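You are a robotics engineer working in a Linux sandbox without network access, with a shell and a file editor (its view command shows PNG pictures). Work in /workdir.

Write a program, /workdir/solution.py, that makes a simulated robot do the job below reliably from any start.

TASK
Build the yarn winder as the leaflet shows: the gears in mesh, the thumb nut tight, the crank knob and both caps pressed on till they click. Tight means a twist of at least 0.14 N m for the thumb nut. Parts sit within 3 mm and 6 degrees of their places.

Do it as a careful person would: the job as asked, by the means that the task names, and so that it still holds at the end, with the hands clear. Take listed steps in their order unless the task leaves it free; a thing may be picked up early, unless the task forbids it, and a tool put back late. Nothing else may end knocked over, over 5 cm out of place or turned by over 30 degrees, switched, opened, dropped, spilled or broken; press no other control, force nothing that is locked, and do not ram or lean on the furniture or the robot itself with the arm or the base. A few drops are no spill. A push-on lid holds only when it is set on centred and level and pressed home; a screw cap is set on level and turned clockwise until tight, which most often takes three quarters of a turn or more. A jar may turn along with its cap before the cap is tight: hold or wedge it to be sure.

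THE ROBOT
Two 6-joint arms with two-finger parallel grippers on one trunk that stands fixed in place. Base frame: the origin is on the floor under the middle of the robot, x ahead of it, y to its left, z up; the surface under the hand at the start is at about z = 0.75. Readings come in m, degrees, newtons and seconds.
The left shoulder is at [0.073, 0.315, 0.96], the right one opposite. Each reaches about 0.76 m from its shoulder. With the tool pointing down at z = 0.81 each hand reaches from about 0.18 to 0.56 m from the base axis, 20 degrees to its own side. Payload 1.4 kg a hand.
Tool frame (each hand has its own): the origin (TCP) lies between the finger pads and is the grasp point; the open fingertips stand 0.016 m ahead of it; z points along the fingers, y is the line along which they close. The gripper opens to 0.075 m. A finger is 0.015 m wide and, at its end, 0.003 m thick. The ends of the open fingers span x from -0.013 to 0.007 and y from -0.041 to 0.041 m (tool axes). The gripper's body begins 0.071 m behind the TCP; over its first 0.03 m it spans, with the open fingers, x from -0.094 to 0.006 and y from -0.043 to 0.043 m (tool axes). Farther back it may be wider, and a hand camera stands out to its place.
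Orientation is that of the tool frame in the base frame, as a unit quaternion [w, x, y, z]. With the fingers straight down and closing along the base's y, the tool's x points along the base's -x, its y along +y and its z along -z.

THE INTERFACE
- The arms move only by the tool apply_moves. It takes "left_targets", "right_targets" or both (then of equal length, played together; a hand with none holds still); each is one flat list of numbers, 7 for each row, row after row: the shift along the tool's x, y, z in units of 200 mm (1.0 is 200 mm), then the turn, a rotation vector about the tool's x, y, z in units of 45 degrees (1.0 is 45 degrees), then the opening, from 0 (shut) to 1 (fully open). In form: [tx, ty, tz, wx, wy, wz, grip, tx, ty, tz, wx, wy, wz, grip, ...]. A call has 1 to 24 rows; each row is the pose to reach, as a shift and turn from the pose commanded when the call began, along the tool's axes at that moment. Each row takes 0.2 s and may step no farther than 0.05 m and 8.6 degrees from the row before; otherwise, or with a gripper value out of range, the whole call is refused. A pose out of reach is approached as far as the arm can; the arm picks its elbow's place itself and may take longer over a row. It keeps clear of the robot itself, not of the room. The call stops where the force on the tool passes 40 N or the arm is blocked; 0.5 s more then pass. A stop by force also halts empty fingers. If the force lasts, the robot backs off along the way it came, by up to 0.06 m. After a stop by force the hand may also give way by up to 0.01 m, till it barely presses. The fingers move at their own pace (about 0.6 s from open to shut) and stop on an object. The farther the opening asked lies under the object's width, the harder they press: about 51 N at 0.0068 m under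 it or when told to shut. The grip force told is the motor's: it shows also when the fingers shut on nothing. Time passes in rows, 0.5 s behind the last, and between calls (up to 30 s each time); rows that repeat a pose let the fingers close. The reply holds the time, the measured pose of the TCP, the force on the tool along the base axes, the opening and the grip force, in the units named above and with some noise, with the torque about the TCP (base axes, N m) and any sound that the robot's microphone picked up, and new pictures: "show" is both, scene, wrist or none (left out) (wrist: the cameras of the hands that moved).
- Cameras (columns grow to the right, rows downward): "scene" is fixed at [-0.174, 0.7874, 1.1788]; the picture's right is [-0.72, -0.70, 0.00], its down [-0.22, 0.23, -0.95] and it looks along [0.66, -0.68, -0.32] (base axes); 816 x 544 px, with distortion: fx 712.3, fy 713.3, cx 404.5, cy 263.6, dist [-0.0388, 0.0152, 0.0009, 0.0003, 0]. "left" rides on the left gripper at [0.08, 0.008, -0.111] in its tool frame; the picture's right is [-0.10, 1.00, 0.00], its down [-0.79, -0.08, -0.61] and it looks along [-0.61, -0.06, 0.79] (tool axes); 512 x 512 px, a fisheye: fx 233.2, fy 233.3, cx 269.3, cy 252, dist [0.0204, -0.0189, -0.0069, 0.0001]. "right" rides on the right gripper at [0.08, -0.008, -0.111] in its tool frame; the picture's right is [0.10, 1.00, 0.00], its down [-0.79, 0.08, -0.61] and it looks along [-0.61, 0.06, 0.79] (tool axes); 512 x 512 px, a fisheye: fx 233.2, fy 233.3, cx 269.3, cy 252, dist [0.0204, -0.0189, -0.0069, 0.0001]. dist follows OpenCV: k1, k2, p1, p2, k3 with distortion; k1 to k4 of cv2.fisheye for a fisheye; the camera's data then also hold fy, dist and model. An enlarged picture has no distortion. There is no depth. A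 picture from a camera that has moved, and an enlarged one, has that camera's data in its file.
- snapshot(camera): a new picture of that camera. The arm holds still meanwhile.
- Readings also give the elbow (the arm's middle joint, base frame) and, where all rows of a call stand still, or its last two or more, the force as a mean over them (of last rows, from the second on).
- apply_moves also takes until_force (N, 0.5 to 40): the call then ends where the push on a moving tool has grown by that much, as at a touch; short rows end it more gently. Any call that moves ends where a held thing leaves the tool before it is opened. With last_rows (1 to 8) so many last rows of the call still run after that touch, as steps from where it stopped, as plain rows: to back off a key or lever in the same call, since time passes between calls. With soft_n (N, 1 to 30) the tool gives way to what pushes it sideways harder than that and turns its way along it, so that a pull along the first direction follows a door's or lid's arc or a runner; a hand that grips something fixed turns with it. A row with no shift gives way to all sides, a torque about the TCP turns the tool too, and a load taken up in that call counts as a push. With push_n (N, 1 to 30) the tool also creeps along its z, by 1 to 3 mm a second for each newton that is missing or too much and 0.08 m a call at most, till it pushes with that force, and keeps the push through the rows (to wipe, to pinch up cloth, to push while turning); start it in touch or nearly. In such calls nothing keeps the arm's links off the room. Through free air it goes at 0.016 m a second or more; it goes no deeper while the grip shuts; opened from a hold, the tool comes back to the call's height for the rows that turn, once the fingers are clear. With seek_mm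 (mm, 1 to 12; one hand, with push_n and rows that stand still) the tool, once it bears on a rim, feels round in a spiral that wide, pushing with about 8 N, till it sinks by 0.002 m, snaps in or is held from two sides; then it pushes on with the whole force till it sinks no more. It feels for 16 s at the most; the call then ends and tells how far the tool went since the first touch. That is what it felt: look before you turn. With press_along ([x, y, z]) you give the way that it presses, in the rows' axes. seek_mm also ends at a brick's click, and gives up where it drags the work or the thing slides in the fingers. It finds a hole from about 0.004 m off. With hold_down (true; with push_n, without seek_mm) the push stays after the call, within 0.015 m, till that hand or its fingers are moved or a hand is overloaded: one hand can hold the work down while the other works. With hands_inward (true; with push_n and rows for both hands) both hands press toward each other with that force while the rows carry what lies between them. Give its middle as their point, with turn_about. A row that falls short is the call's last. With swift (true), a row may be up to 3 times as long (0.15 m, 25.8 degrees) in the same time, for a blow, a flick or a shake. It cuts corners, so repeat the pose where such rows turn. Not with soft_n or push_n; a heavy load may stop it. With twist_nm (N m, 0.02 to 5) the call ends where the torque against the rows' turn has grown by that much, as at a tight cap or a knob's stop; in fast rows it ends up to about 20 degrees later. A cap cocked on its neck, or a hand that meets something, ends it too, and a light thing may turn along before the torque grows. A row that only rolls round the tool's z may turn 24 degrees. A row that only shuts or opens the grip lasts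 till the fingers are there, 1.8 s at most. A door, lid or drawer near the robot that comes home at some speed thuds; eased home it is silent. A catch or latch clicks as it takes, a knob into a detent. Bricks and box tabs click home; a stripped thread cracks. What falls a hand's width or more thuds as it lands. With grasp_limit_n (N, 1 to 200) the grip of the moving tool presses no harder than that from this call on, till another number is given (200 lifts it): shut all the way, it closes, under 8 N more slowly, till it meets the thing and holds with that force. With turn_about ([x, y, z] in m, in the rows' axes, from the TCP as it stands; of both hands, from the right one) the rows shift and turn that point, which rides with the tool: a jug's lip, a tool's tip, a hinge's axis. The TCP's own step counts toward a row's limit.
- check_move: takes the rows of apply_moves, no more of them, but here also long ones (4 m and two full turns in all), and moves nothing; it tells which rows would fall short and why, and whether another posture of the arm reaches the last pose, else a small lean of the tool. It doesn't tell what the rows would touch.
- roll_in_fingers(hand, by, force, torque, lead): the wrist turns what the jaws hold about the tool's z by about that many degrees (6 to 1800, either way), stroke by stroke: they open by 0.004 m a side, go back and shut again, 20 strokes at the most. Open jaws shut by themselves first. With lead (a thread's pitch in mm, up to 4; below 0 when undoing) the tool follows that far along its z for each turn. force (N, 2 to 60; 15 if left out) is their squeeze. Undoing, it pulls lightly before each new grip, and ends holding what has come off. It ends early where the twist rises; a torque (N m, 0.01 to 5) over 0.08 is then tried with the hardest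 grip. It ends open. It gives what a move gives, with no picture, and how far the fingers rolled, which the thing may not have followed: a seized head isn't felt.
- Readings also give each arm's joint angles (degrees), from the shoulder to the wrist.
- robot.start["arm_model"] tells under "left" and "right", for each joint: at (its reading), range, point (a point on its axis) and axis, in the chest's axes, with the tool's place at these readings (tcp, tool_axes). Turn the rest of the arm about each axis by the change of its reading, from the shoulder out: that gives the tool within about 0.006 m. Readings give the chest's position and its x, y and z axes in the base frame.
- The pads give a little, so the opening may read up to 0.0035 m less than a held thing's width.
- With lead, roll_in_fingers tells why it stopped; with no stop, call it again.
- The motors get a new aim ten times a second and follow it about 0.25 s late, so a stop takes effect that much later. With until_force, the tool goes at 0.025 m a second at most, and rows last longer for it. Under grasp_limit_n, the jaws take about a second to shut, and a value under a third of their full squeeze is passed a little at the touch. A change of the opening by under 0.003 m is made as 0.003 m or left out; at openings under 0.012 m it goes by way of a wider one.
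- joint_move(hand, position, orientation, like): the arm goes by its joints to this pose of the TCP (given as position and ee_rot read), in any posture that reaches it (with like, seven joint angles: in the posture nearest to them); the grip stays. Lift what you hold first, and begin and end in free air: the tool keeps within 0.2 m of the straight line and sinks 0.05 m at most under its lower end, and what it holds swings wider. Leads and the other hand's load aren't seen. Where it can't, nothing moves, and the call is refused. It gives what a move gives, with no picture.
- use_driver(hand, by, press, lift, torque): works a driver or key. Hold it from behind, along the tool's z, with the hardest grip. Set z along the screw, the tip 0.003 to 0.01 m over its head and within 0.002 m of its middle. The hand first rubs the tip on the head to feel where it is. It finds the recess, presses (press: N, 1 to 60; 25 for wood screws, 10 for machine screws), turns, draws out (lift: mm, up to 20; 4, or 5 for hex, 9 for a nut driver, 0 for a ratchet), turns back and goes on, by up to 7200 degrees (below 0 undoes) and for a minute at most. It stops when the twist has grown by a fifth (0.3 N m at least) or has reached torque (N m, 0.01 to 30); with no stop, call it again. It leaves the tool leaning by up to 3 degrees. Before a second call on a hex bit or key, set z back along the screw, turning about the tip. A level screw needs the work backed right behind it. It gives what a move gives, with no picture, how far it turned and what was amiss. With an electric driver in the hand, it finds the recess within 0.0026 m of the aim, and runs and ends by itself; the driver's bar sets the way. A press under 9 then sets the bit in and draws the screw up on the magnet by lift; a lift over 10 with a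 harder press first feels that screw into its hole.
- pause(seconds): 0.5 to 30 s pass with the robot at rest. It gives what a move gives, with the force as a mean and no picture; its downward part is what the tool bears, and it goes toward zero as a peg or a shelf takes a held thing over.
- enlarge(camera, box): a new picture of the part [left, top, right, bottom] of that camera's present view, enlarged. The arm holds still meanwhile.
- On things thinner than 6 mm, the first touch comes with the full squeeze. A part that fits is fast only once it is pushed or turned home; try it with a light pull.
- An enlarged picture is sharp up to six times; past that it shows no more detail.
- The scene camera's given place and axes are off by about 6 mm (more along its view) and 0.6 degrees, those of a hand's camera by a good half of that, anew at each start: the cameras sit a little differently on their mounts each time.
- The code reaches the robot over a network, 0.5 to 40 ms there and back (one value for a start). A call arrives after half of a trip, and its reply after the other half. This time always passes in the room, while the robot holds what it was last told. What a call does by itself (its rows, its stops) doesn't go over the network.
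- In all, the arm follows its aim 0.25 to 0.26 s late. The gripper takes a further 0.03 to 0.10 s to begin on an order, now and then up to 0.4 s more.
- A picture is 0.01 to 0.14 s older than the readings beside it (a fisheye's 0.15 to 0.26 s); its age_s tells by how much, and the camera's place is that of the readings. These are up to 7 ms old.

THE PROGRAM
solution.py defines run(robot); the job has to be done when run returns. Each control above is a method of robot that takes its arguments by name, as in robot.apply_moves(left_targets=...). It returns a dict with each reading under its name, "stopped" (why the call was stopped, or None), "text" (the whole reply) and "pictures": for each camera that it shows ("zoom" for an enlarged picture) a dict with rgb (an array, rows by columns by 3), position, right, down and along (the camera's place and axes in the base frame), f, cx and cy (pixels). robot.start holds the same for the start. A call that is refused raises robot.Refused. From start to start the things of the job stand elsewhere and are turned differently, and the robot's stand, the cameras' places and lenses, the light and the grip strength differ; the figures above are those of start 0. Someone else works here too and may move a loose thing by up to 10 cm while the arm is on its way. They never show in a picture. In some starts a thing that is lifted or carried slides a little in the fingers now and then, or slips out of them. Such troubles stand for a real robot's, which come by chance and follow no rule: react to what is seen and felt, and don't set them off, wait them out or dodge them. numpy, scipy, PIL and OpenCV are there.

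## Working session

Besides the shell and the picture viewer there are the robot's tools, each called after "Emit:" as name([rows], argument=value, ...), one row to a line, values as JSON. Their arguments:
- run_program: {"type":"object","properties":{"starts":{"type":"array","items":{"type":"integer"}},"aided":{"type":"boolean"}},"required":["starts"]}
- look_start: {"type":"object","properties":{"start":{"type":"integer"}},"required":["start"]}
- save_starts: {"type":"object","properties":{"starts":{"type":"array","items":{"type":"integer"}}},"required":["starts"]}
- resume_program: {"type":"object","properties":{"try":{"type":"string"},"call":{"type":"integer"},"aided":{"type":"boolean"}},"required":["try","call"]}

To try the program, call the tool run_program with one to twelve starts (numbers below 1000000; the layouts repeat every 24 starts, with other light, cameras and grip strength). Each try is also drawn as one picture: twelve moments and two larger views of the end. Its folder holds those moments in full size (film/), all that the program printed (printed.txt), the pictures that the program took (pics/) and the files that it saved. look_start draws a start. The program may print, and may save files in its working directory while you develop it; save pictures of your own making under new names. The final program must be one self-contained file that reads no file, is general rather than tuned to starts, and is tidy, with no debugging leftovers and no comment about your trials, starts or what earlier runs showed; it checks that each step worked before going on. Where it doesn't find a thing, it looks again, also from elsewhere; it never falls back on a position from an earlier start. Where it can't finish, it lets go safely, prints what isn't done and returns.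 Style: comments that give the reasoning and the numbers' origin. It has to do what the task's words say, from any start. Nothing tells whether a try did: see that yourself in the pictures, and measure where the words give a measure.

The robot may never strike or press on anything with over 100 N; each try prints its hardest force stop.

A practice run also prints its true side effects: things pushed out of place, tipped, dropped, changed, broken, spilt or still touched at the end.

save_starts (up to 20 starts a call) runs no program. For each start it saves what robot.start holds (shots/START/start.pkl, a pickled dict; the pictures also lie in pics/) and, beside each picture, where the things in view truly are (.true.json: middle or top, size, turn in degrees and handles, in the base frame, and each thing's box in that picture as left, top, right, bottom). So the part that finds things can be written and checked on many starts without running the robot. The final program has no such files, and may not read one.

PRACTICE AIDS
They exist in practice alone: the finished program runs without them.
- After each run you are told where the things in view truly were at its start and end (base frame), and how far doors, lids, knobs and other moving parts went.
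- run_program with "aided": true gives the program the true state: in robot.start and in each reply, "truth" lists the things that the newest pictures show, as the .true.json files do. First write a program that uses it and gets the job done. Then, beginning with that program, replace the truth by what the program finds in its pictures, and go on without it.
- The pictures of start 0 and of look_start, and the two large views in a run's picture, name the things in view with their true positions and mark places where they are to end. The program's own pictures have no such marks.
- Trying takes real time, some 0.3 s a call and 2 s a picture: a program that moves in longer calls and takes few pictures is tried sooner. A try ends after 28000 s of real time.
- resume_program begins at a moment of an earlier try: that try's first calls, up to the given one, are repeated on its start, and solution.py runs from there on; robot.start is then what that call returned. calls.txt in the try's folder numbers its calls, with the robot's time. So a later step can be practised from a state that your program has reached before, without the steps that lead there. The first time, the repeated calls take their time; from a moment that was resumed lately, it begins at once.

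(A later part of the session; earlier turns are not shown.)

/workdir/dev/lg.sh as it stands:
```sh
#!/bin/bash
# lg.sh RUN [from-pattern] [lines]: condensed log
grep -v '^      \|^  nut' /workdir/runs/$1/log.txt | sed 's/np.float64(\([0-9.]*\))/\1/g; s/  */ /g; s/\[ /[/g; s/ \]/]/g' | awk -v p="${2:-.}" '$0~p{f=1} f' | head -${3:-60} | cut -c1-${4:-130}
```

Emit:
run_program(starts=[11,14,15,16,18,19,20,21,22,23])

```text
start 11: the program ran to its end; ended at 1782 s after 897 calls; force stops 0; side effects: none; picture: runs/041_start11/film.png
truly, at the start (base frame, m): yarn winder base middle [0.318, 0.133, 0.827], turned -171.0 degrees; large gear middle [0.417, 0.435, 0.77], turned -90.0 degrees; medium gear middle [0.241, 0.394, 0.767], turned 170.0 degrees; small gear middle [0.438, 0.312, 0.779], turned -123.0 degrees; yarn plate middle [0.28, -0.229, 0.766], turned -170.0 degrees; winding cone middle [0.461, -0.045, 0.768], turned -178.0 degrees; tall yarn guide middle [0.467, -0.206, 0.814], turned -93.0 degrees; short yarn guide middle [0.465, -0.266, 0.794], turned -93.0 degrees; thumb nut middle [0.27, 0.474, 0.765], turned 81.0 degrees; axle cap middle [0.318, 0.524, 0.756], turned -111.0 degrees; crank knob middle [0.303, 0.301, 0.768], turned 76.0 degrees; cone cap middle [0.387, -0.208, 0.764], turned -101.0 degrees; gear board middle [0.355, 0.395, 0.754], turned -90.0 degrees; cone board middle [0.373, -0.192, 0.762], turned -93.0 degrees; yarn winder leaflet middle [0.614, 0.146, 0.883], turned -90.0 degrees
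truly, at the end (base frame, m): yarn winder base middle [0.318, 0.135, 0.827], turned -170.0 degrees; large gear middle [0.405, 0.149, 0.787], turned -11.0 degrees; medium gear middle [0.335, 0.137, 0.784], turned 40.0 degrees; yarn plate middle [0.295, 0.131, 0.815], turned 149.0 degrees; winding cone middle [0.295, 0.131, 0.853], turned -51.0 degrees; tall yarn guide middle [0.467, -0.206, 0.814], turned -93.0 degrees; short yarn guide middle [0.465, -0.266, 0.794], turned -93.0 degrees; thumb nut middle [0.405, 0.149, 0.805], turned -22.0 degrees; crank knob middle [0.437, 0.143, 0.807], turned 136.0 degrees; cone cap middle [0.295, 0.131, 0.903], turned -97.0 degrees; gear board middle [0.355, 0.395, 0.754], turned -90.0 degrees; cone board middle [0.373, -0.192, 0.762], turned -93.0 degrees
fitting the short yarn guide: neither arm can handle the short yarn guide as it lies.
fitting the short yarn guide: neither arm can handle the short yarn guide as it lies.
fitting the short yarn guide: neither arm can handle the short yarn guide as it lies.
END 9 897 1782 2780 185 576

start 14: the program ran to its end; ended at 1630 s after 821 calls; force stops 0; side effects: none; picture: runs/041_start14/film.png
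truly, at the start (base frame, m): yarn winder base middle [0.489, 0.036, 0.827], turned 153.0 degrees; large gear middle [0.591, 0.424, 0.77], turned 94.0 degrees; medium gear middle [0.566, 0.223, 0.763], turned -141.0 degrees; small gear middle [0.57, 0.303, 0.779], turned 75.0 degrees; yarn plate middle [0.399, -0.189, 0.766], turned -155.0 degrees; winding cone middle [0.481, -0.096, 0.768], turned 14.0 degrees; tall yarn guide middle [0.596, -0.243, 0.814], turned -86.0 degrees; short yarn guide middle [0.6, -0.303, 0.794], turned -86.0 degrees; thumb nut middle [0.446, 0.393, 0.765], turned 141.0 degrees; axle cap middle [0.433, 0.331, 0.764], turned -68.0 degrees; crank knob middle [0.435, 0.224, 0.76], turned -179.0 degrees; cone cap middle [0.546, -0.298, 0.764], turned 141.0 degrees; cone board middle [0.501, -0.239, 0.762], turned -86.0 degrees; gear board middle [0.505, 0.345, 0.754], turned -90.0 degrees
truly, at the end (base frame, m): yarn winder base middle [0.489, 0.038, 0.827], turned 152.0 degrees; large gear middle [0.567, -0.004, 0.787], turned 113.0 degrees; medium gear middle [0.505, 0.03, 0.784], turned 179.0 degrees; small gear middle [0.469, 0.049, 0.796], turned 58.0 degrees; yarn plate middle [0.468, 0.049, 0.815], turned -122.0 degrees; winding cone middle [0.469, 0.049, 0.853], turned -62.0 degrees; tall yarn guide middle [0.408, 0.082, 0.81], turned -28.0 degrees; short yarn guide middle [0.366, 0.076, 0.79], turned -28.0 degrees; thumb nut middle [0.567, -0.004, 0.805], turned 92.0 degrees; axle cap middle [0.505, 0.03, 0.8], turned -116.0 degrees; crank knob middle [0.554, 0.026, 0.807], turned 122.0 degrees; cone cap middle [0.469, 0.049, 0.903], turned 111.0 degrees; gear board middle [0.505, 0.345, 0.754], turned -90.0 degrees; cone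 board middle [0.5, -0.239, 0.762], turned -86.0 degrees
END 11 821 1630 2570 107 403

start 15: the program ran to its end; ended at 2338 s after 1130 calls; force stops 0; side effects: none; picture: runs/041_start15/film.png
truly, at the start (base frame, m): yarn winder base middle [0.488, 0.11, 0.827], turned -89.0 degrees; large gear middle [0.521, 0.524, 0.768], turned 100.0 degrees; medium gear middle [0.367, 0.248, 0.759], turned 54.0 degrees; small gear middle [0.437, 0.325, 0.779], turned 24.0 degrees; yarn plate middle [0.351, -0.253, 0.765], turned -164.0 degrees; winding cone middle [0.551, -0.12, 0.8], turned -96.0 degrees; tall yarn guide middle [0.579, -0.193, 0.814], turned -96.0 degrees; short yarn guide middle [0.573, -0.253, 0.794], turned -96.0 degrees; thumb nut middle [0.357, 0.513, 0.762], turned -128.0 degrees; axle cap middle [0.404, 0.372, 0.764], turned -15.0 degrees; crank knob middle [0.351, 0.352, 0.779], turned 90.0 degrees; cone cap middle [0.348, -0.027, 0.756], turned -47.0 degrees; gear board middle [0.432, 0.407, 0.754], turned -90.0 degrees; cone board middle [0.485, -0.174, 0.762], turned -96.0 degrees; yarn winder leaflet middle [0.725, 0.195, 0.883], turned -89.0 degrees
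truly, at the end (base frame, m): yarn winder base middle [0.482, 0.11, 0.827], turned -88.0 degrees; large gear middle [0.479, 0.198, 0.787], turned 81.0 degrees; medium gear middle [0.482, 0.128, 0.784], turned 123.0 degrees; small gear middle [0.483, 0.087, 0.796], turned 50.0 degrees; yarn plate middle [0.483, 0.088, 0.815], turned -129.0 degrees; winding cone middle [0.483, 0.087, 0.853], turned -72.0 degrees; tall yarn guide middle [0.485, 0.019, 0.81], turned -88.0 degrees; short yarn guide middle [0.511, -0.016, 0.79], turned -88.0 degrees; thumb nut middle [0.479, 0.198, 0.805], turned 151.0 degrees; axle cap middle [0.482, 0.128, 0.8], turned 56.0 degrees; crank knob middle [0.484, 0.231, 0.807], turned 144.0 degrees; cone cap middle [0.483, 0.087, 0.903], turned -51.0 degrees; gear board middle [0.432, 0.407, 0.754], turned -90.0 degrees; cone board middle [0.484, -0.174, 0.762], turned -96.0 degrees
fitting the axle cap: the left arm stopped (stopped in row 13 (left hand): the arm was blocked; the commanded pose is now the measured one).
fitting the axle cap: the fingers have missed the axle cap.
END 11 1130 2338 3249 196 539

start 16: the program ran to its end; ended at 1912 s after 932 calls; force stops 0; side effects: none; picture: runs/041_start16/film.png
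truly, at the start (base frame, m): yarn winder base middle [0.469, -0.063, 0.827], turned 147.0 degrees; large gear middle [0.608, 0.36, 0.768], turned -91.0 degrees; medium gear middle [0.572, 0.166, 0.767], turned 134.0 degrees; small gear middle [0.396, 0.132, 0.771], turned 37.0 degrees; yarn plate middle [0.487, -0.428, 0.765], turned -129.0 degrees; winding cone middle [0.566, -0.243, 0.8], turned 17.0 degrees; tall yarn guide middle [0.584, -0.339, 0.814], turned -95.0 degrees; short yarn guide middle [0.579, -0.399, 0.794], turned -95.0 degrees; thumb nut middle [0.486, 0.349, 0.765], turned -136.0 degrees; axle cap middle [0.492, 0.256, 0.764], turned -30.0 degrees; crank knob middle [0.481, 0.178, 0.768], turned 79.0 degrees; cone cap middle [0.458, -0.283, 0.764], turned -26.0 degrees; cone board middle [0.49, -0.322, 0.762], turned -95.0 degrees; gear board middle [0.501, 0.257, 0.754], turned -96.0 degrees
truly, at the end (base frame, m): yarn winder base middle [0.466, -0.063, 0.827], turned 146.0 degrees; large gear middle [0.54, -0.112, 0.787], turned -165.0 degrees; medium gear middle [0.481, -0.072, 0.784], turned 31.0 degrees; small gear middle [0.447, -0.05, 0.796], turned -31.0 degrees; yarn plate middle [0.447, -0.05, 0.815], turned -31.0 degrees; winding cone middle [0.447, -0.05, 0.853], turned 41.0 degrees; tall yarn guide middle [0.39, -0.012, 0.81], turned -33.0 degrees; short yarn guide middle [0.347, -0.013, 0.79], turned -33.0 degrees; thumb nut middle [0.54, -0.112, 0.805], turned 173.0 degrees; axle cap middle [0.481, -0.072, 0.8], turned 70.0 degrees; crank knob middle [0.508, -0.12, 0.807], turned 166.0 degrees; cone cap middle [0.447, -0.05, 0.903], turned -43.0 degrees; cone board middle [0.489, -0.321, 0.762], turned -95.0 degrees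; gear board middle [0.501, 0.257, 0.754], turned -96.0 degrees
END 11 932 1912 2904 136 406

start 18: the program ran to its end; ended at 1782 s after 895 calls; force stops 0; side effects: none; picture: runs/041_start18/film.png
truly, at the start (base frame, m): yarn winder base middle [0.491, 0.056, 0.827], turned 111.0 degrees; large gear middle [0.525, 0.438, 0.77], turned -39.0 degrees; medium gear middle [0.394, 0.261, 0.767], turned -171.0 degrees; small gear middle [0.517, 0.281, 0.779], turned -1.0 degrees; yarn plate middle [0.466, -0.3, 0.766], turned -113.0 degrees; winding cone middle [0.567, -0.181, 0.8], turned -10.0 degrees; tall yarn guide middle [0.558, -0.263, 0.814], turned -88.0 degrees; short yarn guide middle [0.56, -0.323, 0.794], turned -88.0 degrees; thumb nut middle [0.354, 0.396, 0.765], turned 3.0 degrees; axle cap middle [0.365, 0.469, 0.756], turned -44.0 degrees; crank knob middle [0.346, 0.206, 0.76], turned 161.0 degrees; cone cap middle [0.334, -0.083, 0.756], turned -45.0 degrees; gear board middle [0.455, 0.345, 0.754], turned -90.0 degrees; cone board middle [0.463, -0.256, 0.762], turned -88.0 degrees
truly, at the end (base frame, m): yarn winder base middle [0.49, 0.055, 0.827], turned 110.0 degrees; large gear middle [0.521, -0.028, 0.787], turned -125.0 degrees; medium gear middle [0.496, 0.039, 0.784], turned 92.0 degrees; small gear middle [0.482, 0.076, 0.796], turned -78.0 degrees; yarn plate middle [0.481, 0.076, 0.815], turned -78.0 degrees; winding cone middle [0.471, 0.074, 0.922], turned -3.0 degrees; tall yarn guide middle [0.558, -0.263, 0.814], turned -88.0 degrees; short yarn guide middle [0.56, -0.323, 0.794], turned -88.0 degrees; thumb nut middle [0.521, -0.028, 0.805], turned -41.0 degrees; axle cap middle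 [0.496, 0.038, 0.8], turned 150.0 degrees; crank knob middle [0.502, -0.055, 0.807], turned -155.0 degrees; cone cap middle [0.334, -0.083, 0.756], turned -45.0 degrees; gear board middle [0.455, 0.345, 0.754], turned -90.0 degrees; cone board middle [0.463, -0.256, 0.762], turned -88.0 degrees
fitting the winding cone: the winding cone sticks on its way down.
fitting the winding cone: the winding cone is nowhere to be seen.
fitting the winding cone: the winding cone is nowhere to be seen.
END 7 895 1782 2668 161 550

start 19: the program ran to its end; ended at 1783 s after 879 calls; force stops 0; side effects: none; picture: runs/041_start19/film.png
truly, at the start (base frame, m): yarn winder base middle [0.528, 0.024, 0.827], turned -87.0 degrees; large gear middle [0.495, 0.414, 0.767], turned -13.0 degrees; medium gear middle [0.347, 0.249, 0.767], turned 110.0 degrees; small gear middle [0.531, 0.249, 0.779], turned -80.0 degrees; yarn plate middle [0.319, -0.121, 0.763], turned 83.0 degrees; winding cone middle [0.551, -0.223, 0.8], turned -12.0 degrees; tall yarn guide middle [0.527, -0.288, 0.814], turned -98.0 degrees; short yarn guide middle [0.519, -0.347, 0.794], turned -98.0 degrees; thumb nut middle [0.435, 0.3, 0.765], turned -61.0 degrees; axle cap middle [0.368, 0.328, 0.764], turned -131.0 degrees; crank knob middle [0.373, 0.182, 0.763], turned -44.0 degrees; cone cap middle [0.321, -0.261, 0.764], turned 8.0 degrees; cone board middle [0.434, -0.265, 0.762], turned -98.0 degrees; gear board middle [0.453, 0.294, 0.754], turned -93.0 degrees
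truly, at the end (base frame, m): yarn winder base middle [0.526, 0.025, 0.827], turned -87.0 degrees; large gear middle [0.522, 0.113, 0.787], turned 143.0 degrees; medium gear middle [0.525, 0.042, 0.784], turned 32.0 degrees; small gear middle [0.527, 0.002, 0.796], turned -155.0 degrees; yarn plate middle [0.527, 0.002, 0.815], turned 85.0 degrees; winding cone middle [0.528, 0.002, 0.853], turned 2.0 degrees; tall yarn guide middle [0.531, -0.067, 0.81], turned 93.0 degrees; short yarn guide middle [0.557, -0.101, 0.79], turned -87.0 degrees; thumb nut middle [0.522, 0.113, 0.805], turned 153.0 degrees; axle cap middle [0.526, 0.042, 0.8], turned 36.0 degrees; crank knob middle [0.496, 0.133, 0.807], turned 103.0 degrees; cone cap middle [0.527, 0.002, 0.903], turned -13.0 degrees; cone board middle [0.434, -0.265, 0.762], turned -98.0 degrees; gear board middle [0.453, 0.294, 0.754], turned -93.0 degrees
fitting the axle cap: the axle cap is the other way up.
END 11 879 1783 2576 148 538

start 20: the program ran to its end; ended at 2296 s after 1121 calls; force stops 0; side effects: none; picture: runs/041_start20/film.png
truly, at the start (base frame, m): yarn winder base middle [0.394, 0.114, 0.827], turned -22.0 degrees; large gear middle [0.431, 0.507, 0.768], turned -151.0 degrees; medium gear middle [0.297, 0.408, 0.767], turned -49.0 degrees; small gear middle [0.313, 0.321, 0.779], turned -178.0 degrees; yarn plate middle [0.35, -0.265, 0.766], turned 32.0 degrees; winding cone middle [0.485, -0.142, 0.8], turned -107.0 degrees; tall yarn guide middle [0.477, -0.215, 0.814], turned -84.0 degrees; short yarn guide middle [0.484, -0.275, 0.794], turned -84.0 degrees; thumb nut middle [0.331, 0.524, 0.757], turned -144.0 degrees; axle cap middle [0.392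, 0.409, 0.764], turned -73.0 degrees; crank knob middle [0.332, 0.274, 0.76], turned 32.0 degrees; cone cap middle [0.414, -0.124, 0.764], turned 104.0 degrees; gear board middle [0.405, 0.395, 0.754], turned -90.0 degrees; cone board middle [0.382, -0.216, 0.762], turned -84.0 degrees; yarn winder leaflet middle [0.677, 0.213, 0.883], turned -90.0 degrees
truly, at the end (base frame, m): yarn winder base middle [0.392, 0.117, 0.827], turned -23.0 degrees; large gear middle [0.312, 0.151, 0.787], turned 139.0 degrees; medium gear middle [0.376, 0.123, 0.784], turned 159.0 degrees; small gear middle [0.413, 0.108, 0.796], turned 52.0 degrees; yarn plate middle [0.414, 0.108, 0.815], turned 112.0 degrees; winding cone middle [0.413, 0.108, 0.853], turned 145.0 degrees; tall yarn guide middle [0.477, 0.081, 0.81], turned -23.0 degrees; short yarn guide middle [0.519, 0.09, 0.79], turned -23.0 degrees; thumb nut middle [0.311, 0.151, 0.805], turned 97.0 degrees; axle cap middle [0.376, 0.124, 0.8], turned 154.0 degrees; crank knob middle [0.287, 0.173, 0.807], turned 113.0 degrees; cone cap middle [0.414, 0.108, 0.903], turned 137.0 degrees; gear board middle [0.405, 0.395, 0.754], turned -90.0 degrees; cone board middle [0.38, -0.216, 0.762], turned -84.0 degrees
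fitting the large gear: the large gear is not where it was.
fitting the winding cone: the winding cone sticks on its way down.
END 11 1121 2296 3143 221 554

start 21: the program ran to its end; ended at 1905 s after 954 calls; force stops 0; side effects: none; picture: runs/041_start21/film.png
truly, at the start (base frame, m): yarn winder base middle [0.418, 0.121, 0.827], turned 178.0 degrees; large gear middle [0.436, 0.51, 0.768], turned 164.0 degrees; medium gear middle [0.316, 0.27, 0.763], turned -85.0 degrees; small gear middle [0.469, 0.271, 0.771], turned 94.0 degrees; yarn plate middle [0.301, -0.204, 0.766], turned -73.0 degrees; winding cone middle [0.478, -0.286, 0.768], turned -14.0 degrees; tall yarn guide middle [0.513, -0.131, 0.814], turned -83.0 degrees; short yarn guide middle [0.52, -0.19, 0.794], turned -83.0 degrees; thumb nut middle [0.392, 0.404, 0.765], turned -131.0 degrees; axle cap middle [0.497, 0.39, 0.764], turned -48.0 degrees; crank knob middle [0.325, 0.34, 0.779], turned 90.0 degrees; cone cap middle [0.267, -0.063, 0.756], turned -168.0 degrees; gear board middle [0.405, 0.395, 0.754], turned -90.0 degrees; cone board middle [0.418, -0.132, 0.762], turned -83.0 degrees; yarn winder leaflet middle [0.685, 0.103, 0.883], turned -91.0 degrees
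truly, at the end (base frame, m): yarn winder base middle [0.419, 0.121, 0.827], turned 178.0 degrees; large gear middle [0.507, 0.117, 0.787], turned 65.0 degrees; medium gear middle [0.436, 0.12, 0.784], turned -58.0 degrees; small gear middle [0.396, 0.122, 0.796], turned -109.0 degrees; yarn plate middle [0.395, 0.122, 0.815], turned 11.0 degrees; winding cone middle [0.396, 0.122, 0.853], turned -135.0 degrees; tall yarn guide middle [0.326, 0.124, 0.81], turned 178.0 degrees; short yarn guide middle [0.291, 0.101, 0.79], turned -2.0 degrees; thumb nut middle [0.507, 0.118, 0.805], turned 57.0 degrees; axle cap middle [0.436, 0.12, 0.8], turned -68.0 degrees; crank knob middle [0.52, 0.147, 0.807], turned 112.0 degrees; cone cap middle [0.396, 0.122, 0.903], turned -19.0 degrees; gear board middle [0.405, 0.395, 0.754], turned -90.0 degrees; cone board middle [0.417, -0.132, 0.762], turned -83.0 degrees
fitting the tall yarn guide: the tall yarn guide sits badly in the fingers.
END 11 954 1905 2873 168 580

start 22: the program ran to its end; ended at 3659 s after 1639 calls; force stops 0; side effects: none; picture: runs/041_start22/film.png
truly, at the start (base frame, m): yarn winder base middle [0.554, -0.005, 0.827], turned -93.0 degrees; large gear middle [0.528, 0.329, 0.77], turned -168.0 degrees; medium gear middle [0.39, 0.243, 0.767], turned -82.0 degrees; small gear middle [0.503, 0.212, 0.779], turned 33.0 degrees; yarn plate middle [0.541, -0.248, 0.766], turned 165.0 degrees; winding cone middle [0.677, -0.259, 0.768], turned 79.0 degrees; tall yarn guide middle [0.579, -0.324, 0.814], turned -100.0 degrees; short yarn guide middle [0.568, -0.383, 0.794], turned -100.0 degrees; thumb nut middle [0.58, 0.422, 0.757], turned 161.0 degrees; axle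 cap middle [0.409, 0.403, 0.76], turned 58.0 degrees; crank knob middle [0.555, 0.161, 0.76], turned 35.0 degrees; cone cap middle [0.388, -0.181, 0.764], turned -126.0 degrees; gear board middle [0.505, 0.295, 0.754], turned -90.0 degrees; cone board middle [0.487, -0.297, 0.762], turned -100.0 degrees
truly, at the end (base frame, m): yarn winder base middle [0.497, 0.015, 0.827], turned -128.0 degrees; large gear middle [0.55, 0.084, 0.787], turned 106.0 degrees; medium gear middle [0.507, 0.029, 0.784], turned 165.0 degrees; small gear middle [0.482, -0.003, 0.796], turned -5.0 degrees; yarn plate middle [0.483, -0.003, 0.815], turned 176.0 degrees; winding cone middle [0.482, -0.003, 0.853], turned -163.0 degrees; tall yarn guide middle [0.44, -0.057, 0.81], turned -128.0 degrees; short yarn guide middle [0.438, -0.1, 0.79], turned -128.0 degrees; thumb nut middle [0.551, 0.085, 0.805], turned 52.0 degrees; axle cap middle [0.507, 0.029, 0.8], turned 23.0 degrees; crank knob middle [0.541, 0.116, 0.807], turned 156.0 degrees; cone cap middle [0.482, -0.003, 0.903], turned -97.0 degrees; cone board middle [0.486, -0.297, 0.762], turned -100.0 degrees; gear board middle [0.505, 0.295, 0.754], turned -90.0 degrees
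fitting the thumb nut: the base is not where it was.
fitting the thumb nut: the base is not where it was.
fitting the axle cap: the base is not where it was.
fitting the crank knob: the crank knob is not on its peg the right way.
fitting the crank knob: the crank knob is not on its peg the right way.
END 11 1639 3659 4789 392 563

start 23: the program ran to its end; ended at 2012 s after 1001 calls; force stops 0; side effects: none; picture: runs/041_start23/film.png
truly, at the start (base frame, m): yarn winder base middle [0.492, -0.109, 0.827], turned -176.0 degrees; large gear middle [0.555, 0.328, 0.77], turned -148.0 degrees; medium gear middle [0.485, 0.173, 0.767], turned -131.0 degrees; small gear middle [0.568, 0.193, 0.779], turned 72.0 degrees; yarn plate middle [0.468, -0.426, 0.766], turned 13.0 degrees; winding cone middle [0.639, -0.268, 0.8], turned -72.0 degrees; tall yarn guide middle [0.639, -0.346, 0.814], turned -93.0 degrees; short yarn guide middle [0.635, -0.406, 0.794], turned -93.0 degrees; thumb nut middle [0.423, 0.253, 0.765], turned -44.0 degrees; axle cap middle [0.451, 0.383, 0.756], turned -171.0 degrees; crank knob middle [0.387, 0.201, 0.767], turned 173.0 degrees; cone cap middle [0.443, -0.3, 0.764], turned -170.0 degrees; gear board middle [0.496, 0.248, 0.754], turned -86.0 degrees; cone board middle [0.544, -0.331, 0.762], turned -93.0 degrees
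truly, at the end (base frame, m): yarn winder base middle [0.491, -0.108, 0.827], turned -176.0 degrees; large gear middle [0.579, -0.102, 0.787], turned 168.0 degrees; medium gear middle [0.509, -0.106, 0.784], turned -160.0 degrees; small gear middle [0.468, -0.11, 0.796], turned -61.0 degrees; yarn plate middle [0.468, -0.11, 0.815], turned 59.0 degrees; winding cone middle [0.468, -0.11, 0.853], turned -56.0 degrees; tall yarn guide middle [0.4, -0.115, 0.81], turned 5.0 degrees; short yarn guide middle [0.366, -0.142, 0.79], turned 4.0 degrees; thumb nut middle [0.579, -0.101, 0.805], turned -60.0 degrees; axle cap middle [0.509, -0.107, 0.8], turned -76.0 degrees; crank knob middle [0.547, -0.095, 0.807], turned 118.0 degrees; cone cap middle [0.468, -0.11, 0.903], turned -157.0 degrees; cone board middle [0.544, -0.331, 0.762], turned -93.0 degrees; gear board middle [0.496, 0.248, 0.754], turned -86.0 degrees
END 11 1001 2012 3027 139 409
```

```bash
cd /workdir && cp -r src bak/src_c8b
dev/lg.sh 041_start18 'checkpoint.*plate' 34 | grep -v '^ gear\|^ fixture'; echo; dev/lg.sh 041_start20 'checkpoint.*plate' 24 | grep -v '^ gear\|^ fixture'
```

```text
[checkpoint 696 yarn plate 1361 s]
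grasp winding cone right 0 40.0 0.95
 lies [1.04 0.22 -3.57 0.2 -0.02 0.] 0.39
 gripped [0.25 -0.64 -0.43] 36.7 37.5
 held [-0.9 0.03 -0.77 -0.22 0.54 0.18] 0.51
 held [0.14 0.04 -0.62 -0.08 0.02 0.05] 0.63
 base [0.43 -0.95 -0.47] [0.1 0.03 -0.12] 0.79
 held [0.04 -0.01 -0.15 0.02 -0.1 -0.03] 0.64
 base [-0.25 0.24 -0.49] [0.08 0.03 -0.] 0.77
 peck along/side/z [2.5 3.12 -4.73] [-0. 3.] 2.5 
 lower 66.27 3.5 [0.77 0.62 73.98 0.16 -0.73 -0.21] 
While fitting the winding cone: the winding cone sticks on its way down.
 base [0.42 0.37 0.86] [0.02 -0.06 0.29] 0.64
 base [-0.3 -0.46 0.02] [-0.01 -0.02 0.07] 0.66
 inspected winding cone [0.01 0.02 0.52 0.07 -0.08 0.] [0.0, 0.0, 0.0]
found tall yarn guide 0.84 
found short yarn guide 0.79 
found winding cone 0 
found cone cap 0.61 
While fitting the winding cone: the winding cone is nowhere to be seen.

[checkpoint 877 yarn plate 1771 s]
grasp winding cone right 0 30.0 0.65
 lies [0.1 0.64 -1.47 -0.1 0.13 -0.03] 0.7
 gripped [-0.86 0.26 0.33] 36.0 37.5
 held [-0.32 -0.07 0.11 -0.08 0. 0.07] 0.89
 held [-0.34 -0.12 0.59 0.06 0.8 -0.01] 0.62
 base [0.79 1.4 0.78] [0.06 -0.01 -0.3] 0.81
 held [-0.2 -0.03 0.38 0.02 0.56 0.] 0.58
 base [0.23 -0.38 0.07] [0.08 0.01 0.14] 0.79
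 peck along/side/z [3.31 2.19 -4.46] [0. 3.] 2.5 
 lower 66.54 3.5 [0.29 -0.41 73.45 -0.27 -0.31 -0.15] 
While fitting the winding cone: the winding cone sticks on its way down.
 base [-0.88 -0.32 0.97] [-0.08 0.06 -0.08] 0.59
 base [1.1 -0.54 -2.03] [0.01 -0.03 0.35] 0.51
 inspected winding cone [-0.01 0.01 0.32 0.05 0.04 0.] [0.0, 0.0, 0.0]
```

```bash
cd /workdir && for s in 14 16 19 23; do awk '/checkpoint.*yarn plate/{f=1} /checkpoint.*winding cone/{f=0} f' runs/041_start$s/log.txt | grep 'grasp\|peck\|lower\|pulse' | sed 's/  */ /g; s/\[ /[/g' | cut -c1-90 | tail -7; echo; done
```

```text
grasp winding cone right 1 90.0 3.69
 peck along/side/z [0.52 1.96 -10.69] [-0. 3.] 2.5 
 lower 48.31 3.5 [-0.84 -0.68 37.8 1.63 1.19 -1.32] 
 lower 17.8 3.5 [-0.94 -1.12 9.06 1.05 1.08 -1.26] 
 lower 0.0 3.5 [-0.23 -1.5 -1.32 0.28 0.6 -0.69] 
 lower 0.0 0 [0.93 -2.5 -0.42 -0.33 0.05 -0.41] 

grasp winding cone right 0 20.0 0.25
 peck along/side/z [3.87 4.52 -3.1 ] [0. 3.] 2.5 
 peck along/side/z [0.28 -0.76 -6.75] [-2.02 0. ] 2.5 
 lower 52.25 3.5 [-0.44 -0.71 42.84 -0.15 0.35 0. ] 
 lower 22.84 3.5 [0.12 -0.76 16.83 -0.01 0.24 -0.09] 
 lower 0.0 3.5 [0.1 -0.37 -1.08 0.08 -0.11 0.01] 
 lower 0.0 0 [0.21 0.11 -0.42 0.08 0.01 0.02] 

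grasp winding cone right 2 40.0 0.94
 peck along/side/z [2.41 1.52 -5.18] [-0. 3.] 2.5 
 lower 65.82 3.5 [1.34 -2.74 55.59 -0.51 0.39 -0.05] 
 lower 35.59 3.5 [0.87 -1.39 28.63 -0.42 0.12 -0. ] 
 lower 8.64 3.5 [0.67 -2.05 3.25 -0.42 0.08 0.03] 
 lower 0.0 3.5 [1.64 -1.41 -1.7 -0.31 -0.03 0.06] 
 lower 0.0 0 [2.69 -2.01 0.07 -0.23 -0.25 -0.17] 

 peck along/side/z [2.32 4.24 -3.8 ] [0. 3.] 2.5 
 peck along/side/z [-0.14 -0.54 -9.61] [-2.13 -0.07] 2.5 
 lower 49.39 3.5 [-0.3 -0.01 43.95 -0.1 0.09 0.15] 
 lower 23.95 3.5 [-0.67 0.39 23.45 -0.1 0.08 0.15] 
 lower 3.45 3.5 [-0.59 0.28 1.69 -0.08 -0.03 0.15] 
 lower 0.0 3.5 [-0.59 0.13 -1.6 -0.09 0.08 0.15] 
 lower 0.0 0 [0.22 -0.67 -0.9 -0.14 -0.01 -0.12] 
```

```bash
cd /workdir && wc -l src/*.py
```

```text
   124 src/a_head.py
   129 src/b_kin.py
    93 src/c1_shape.py
   235 src/c2_view.py
   191 src/d_models.py
   159 src/f1_survey.py
   163 src/f2_find.py
   233 src/g_arm.py
    99 src/h_plan.py
   241 src/i_bench.py
   337 src/j_job.py
     6 src/k_run.py
  2010 total
```

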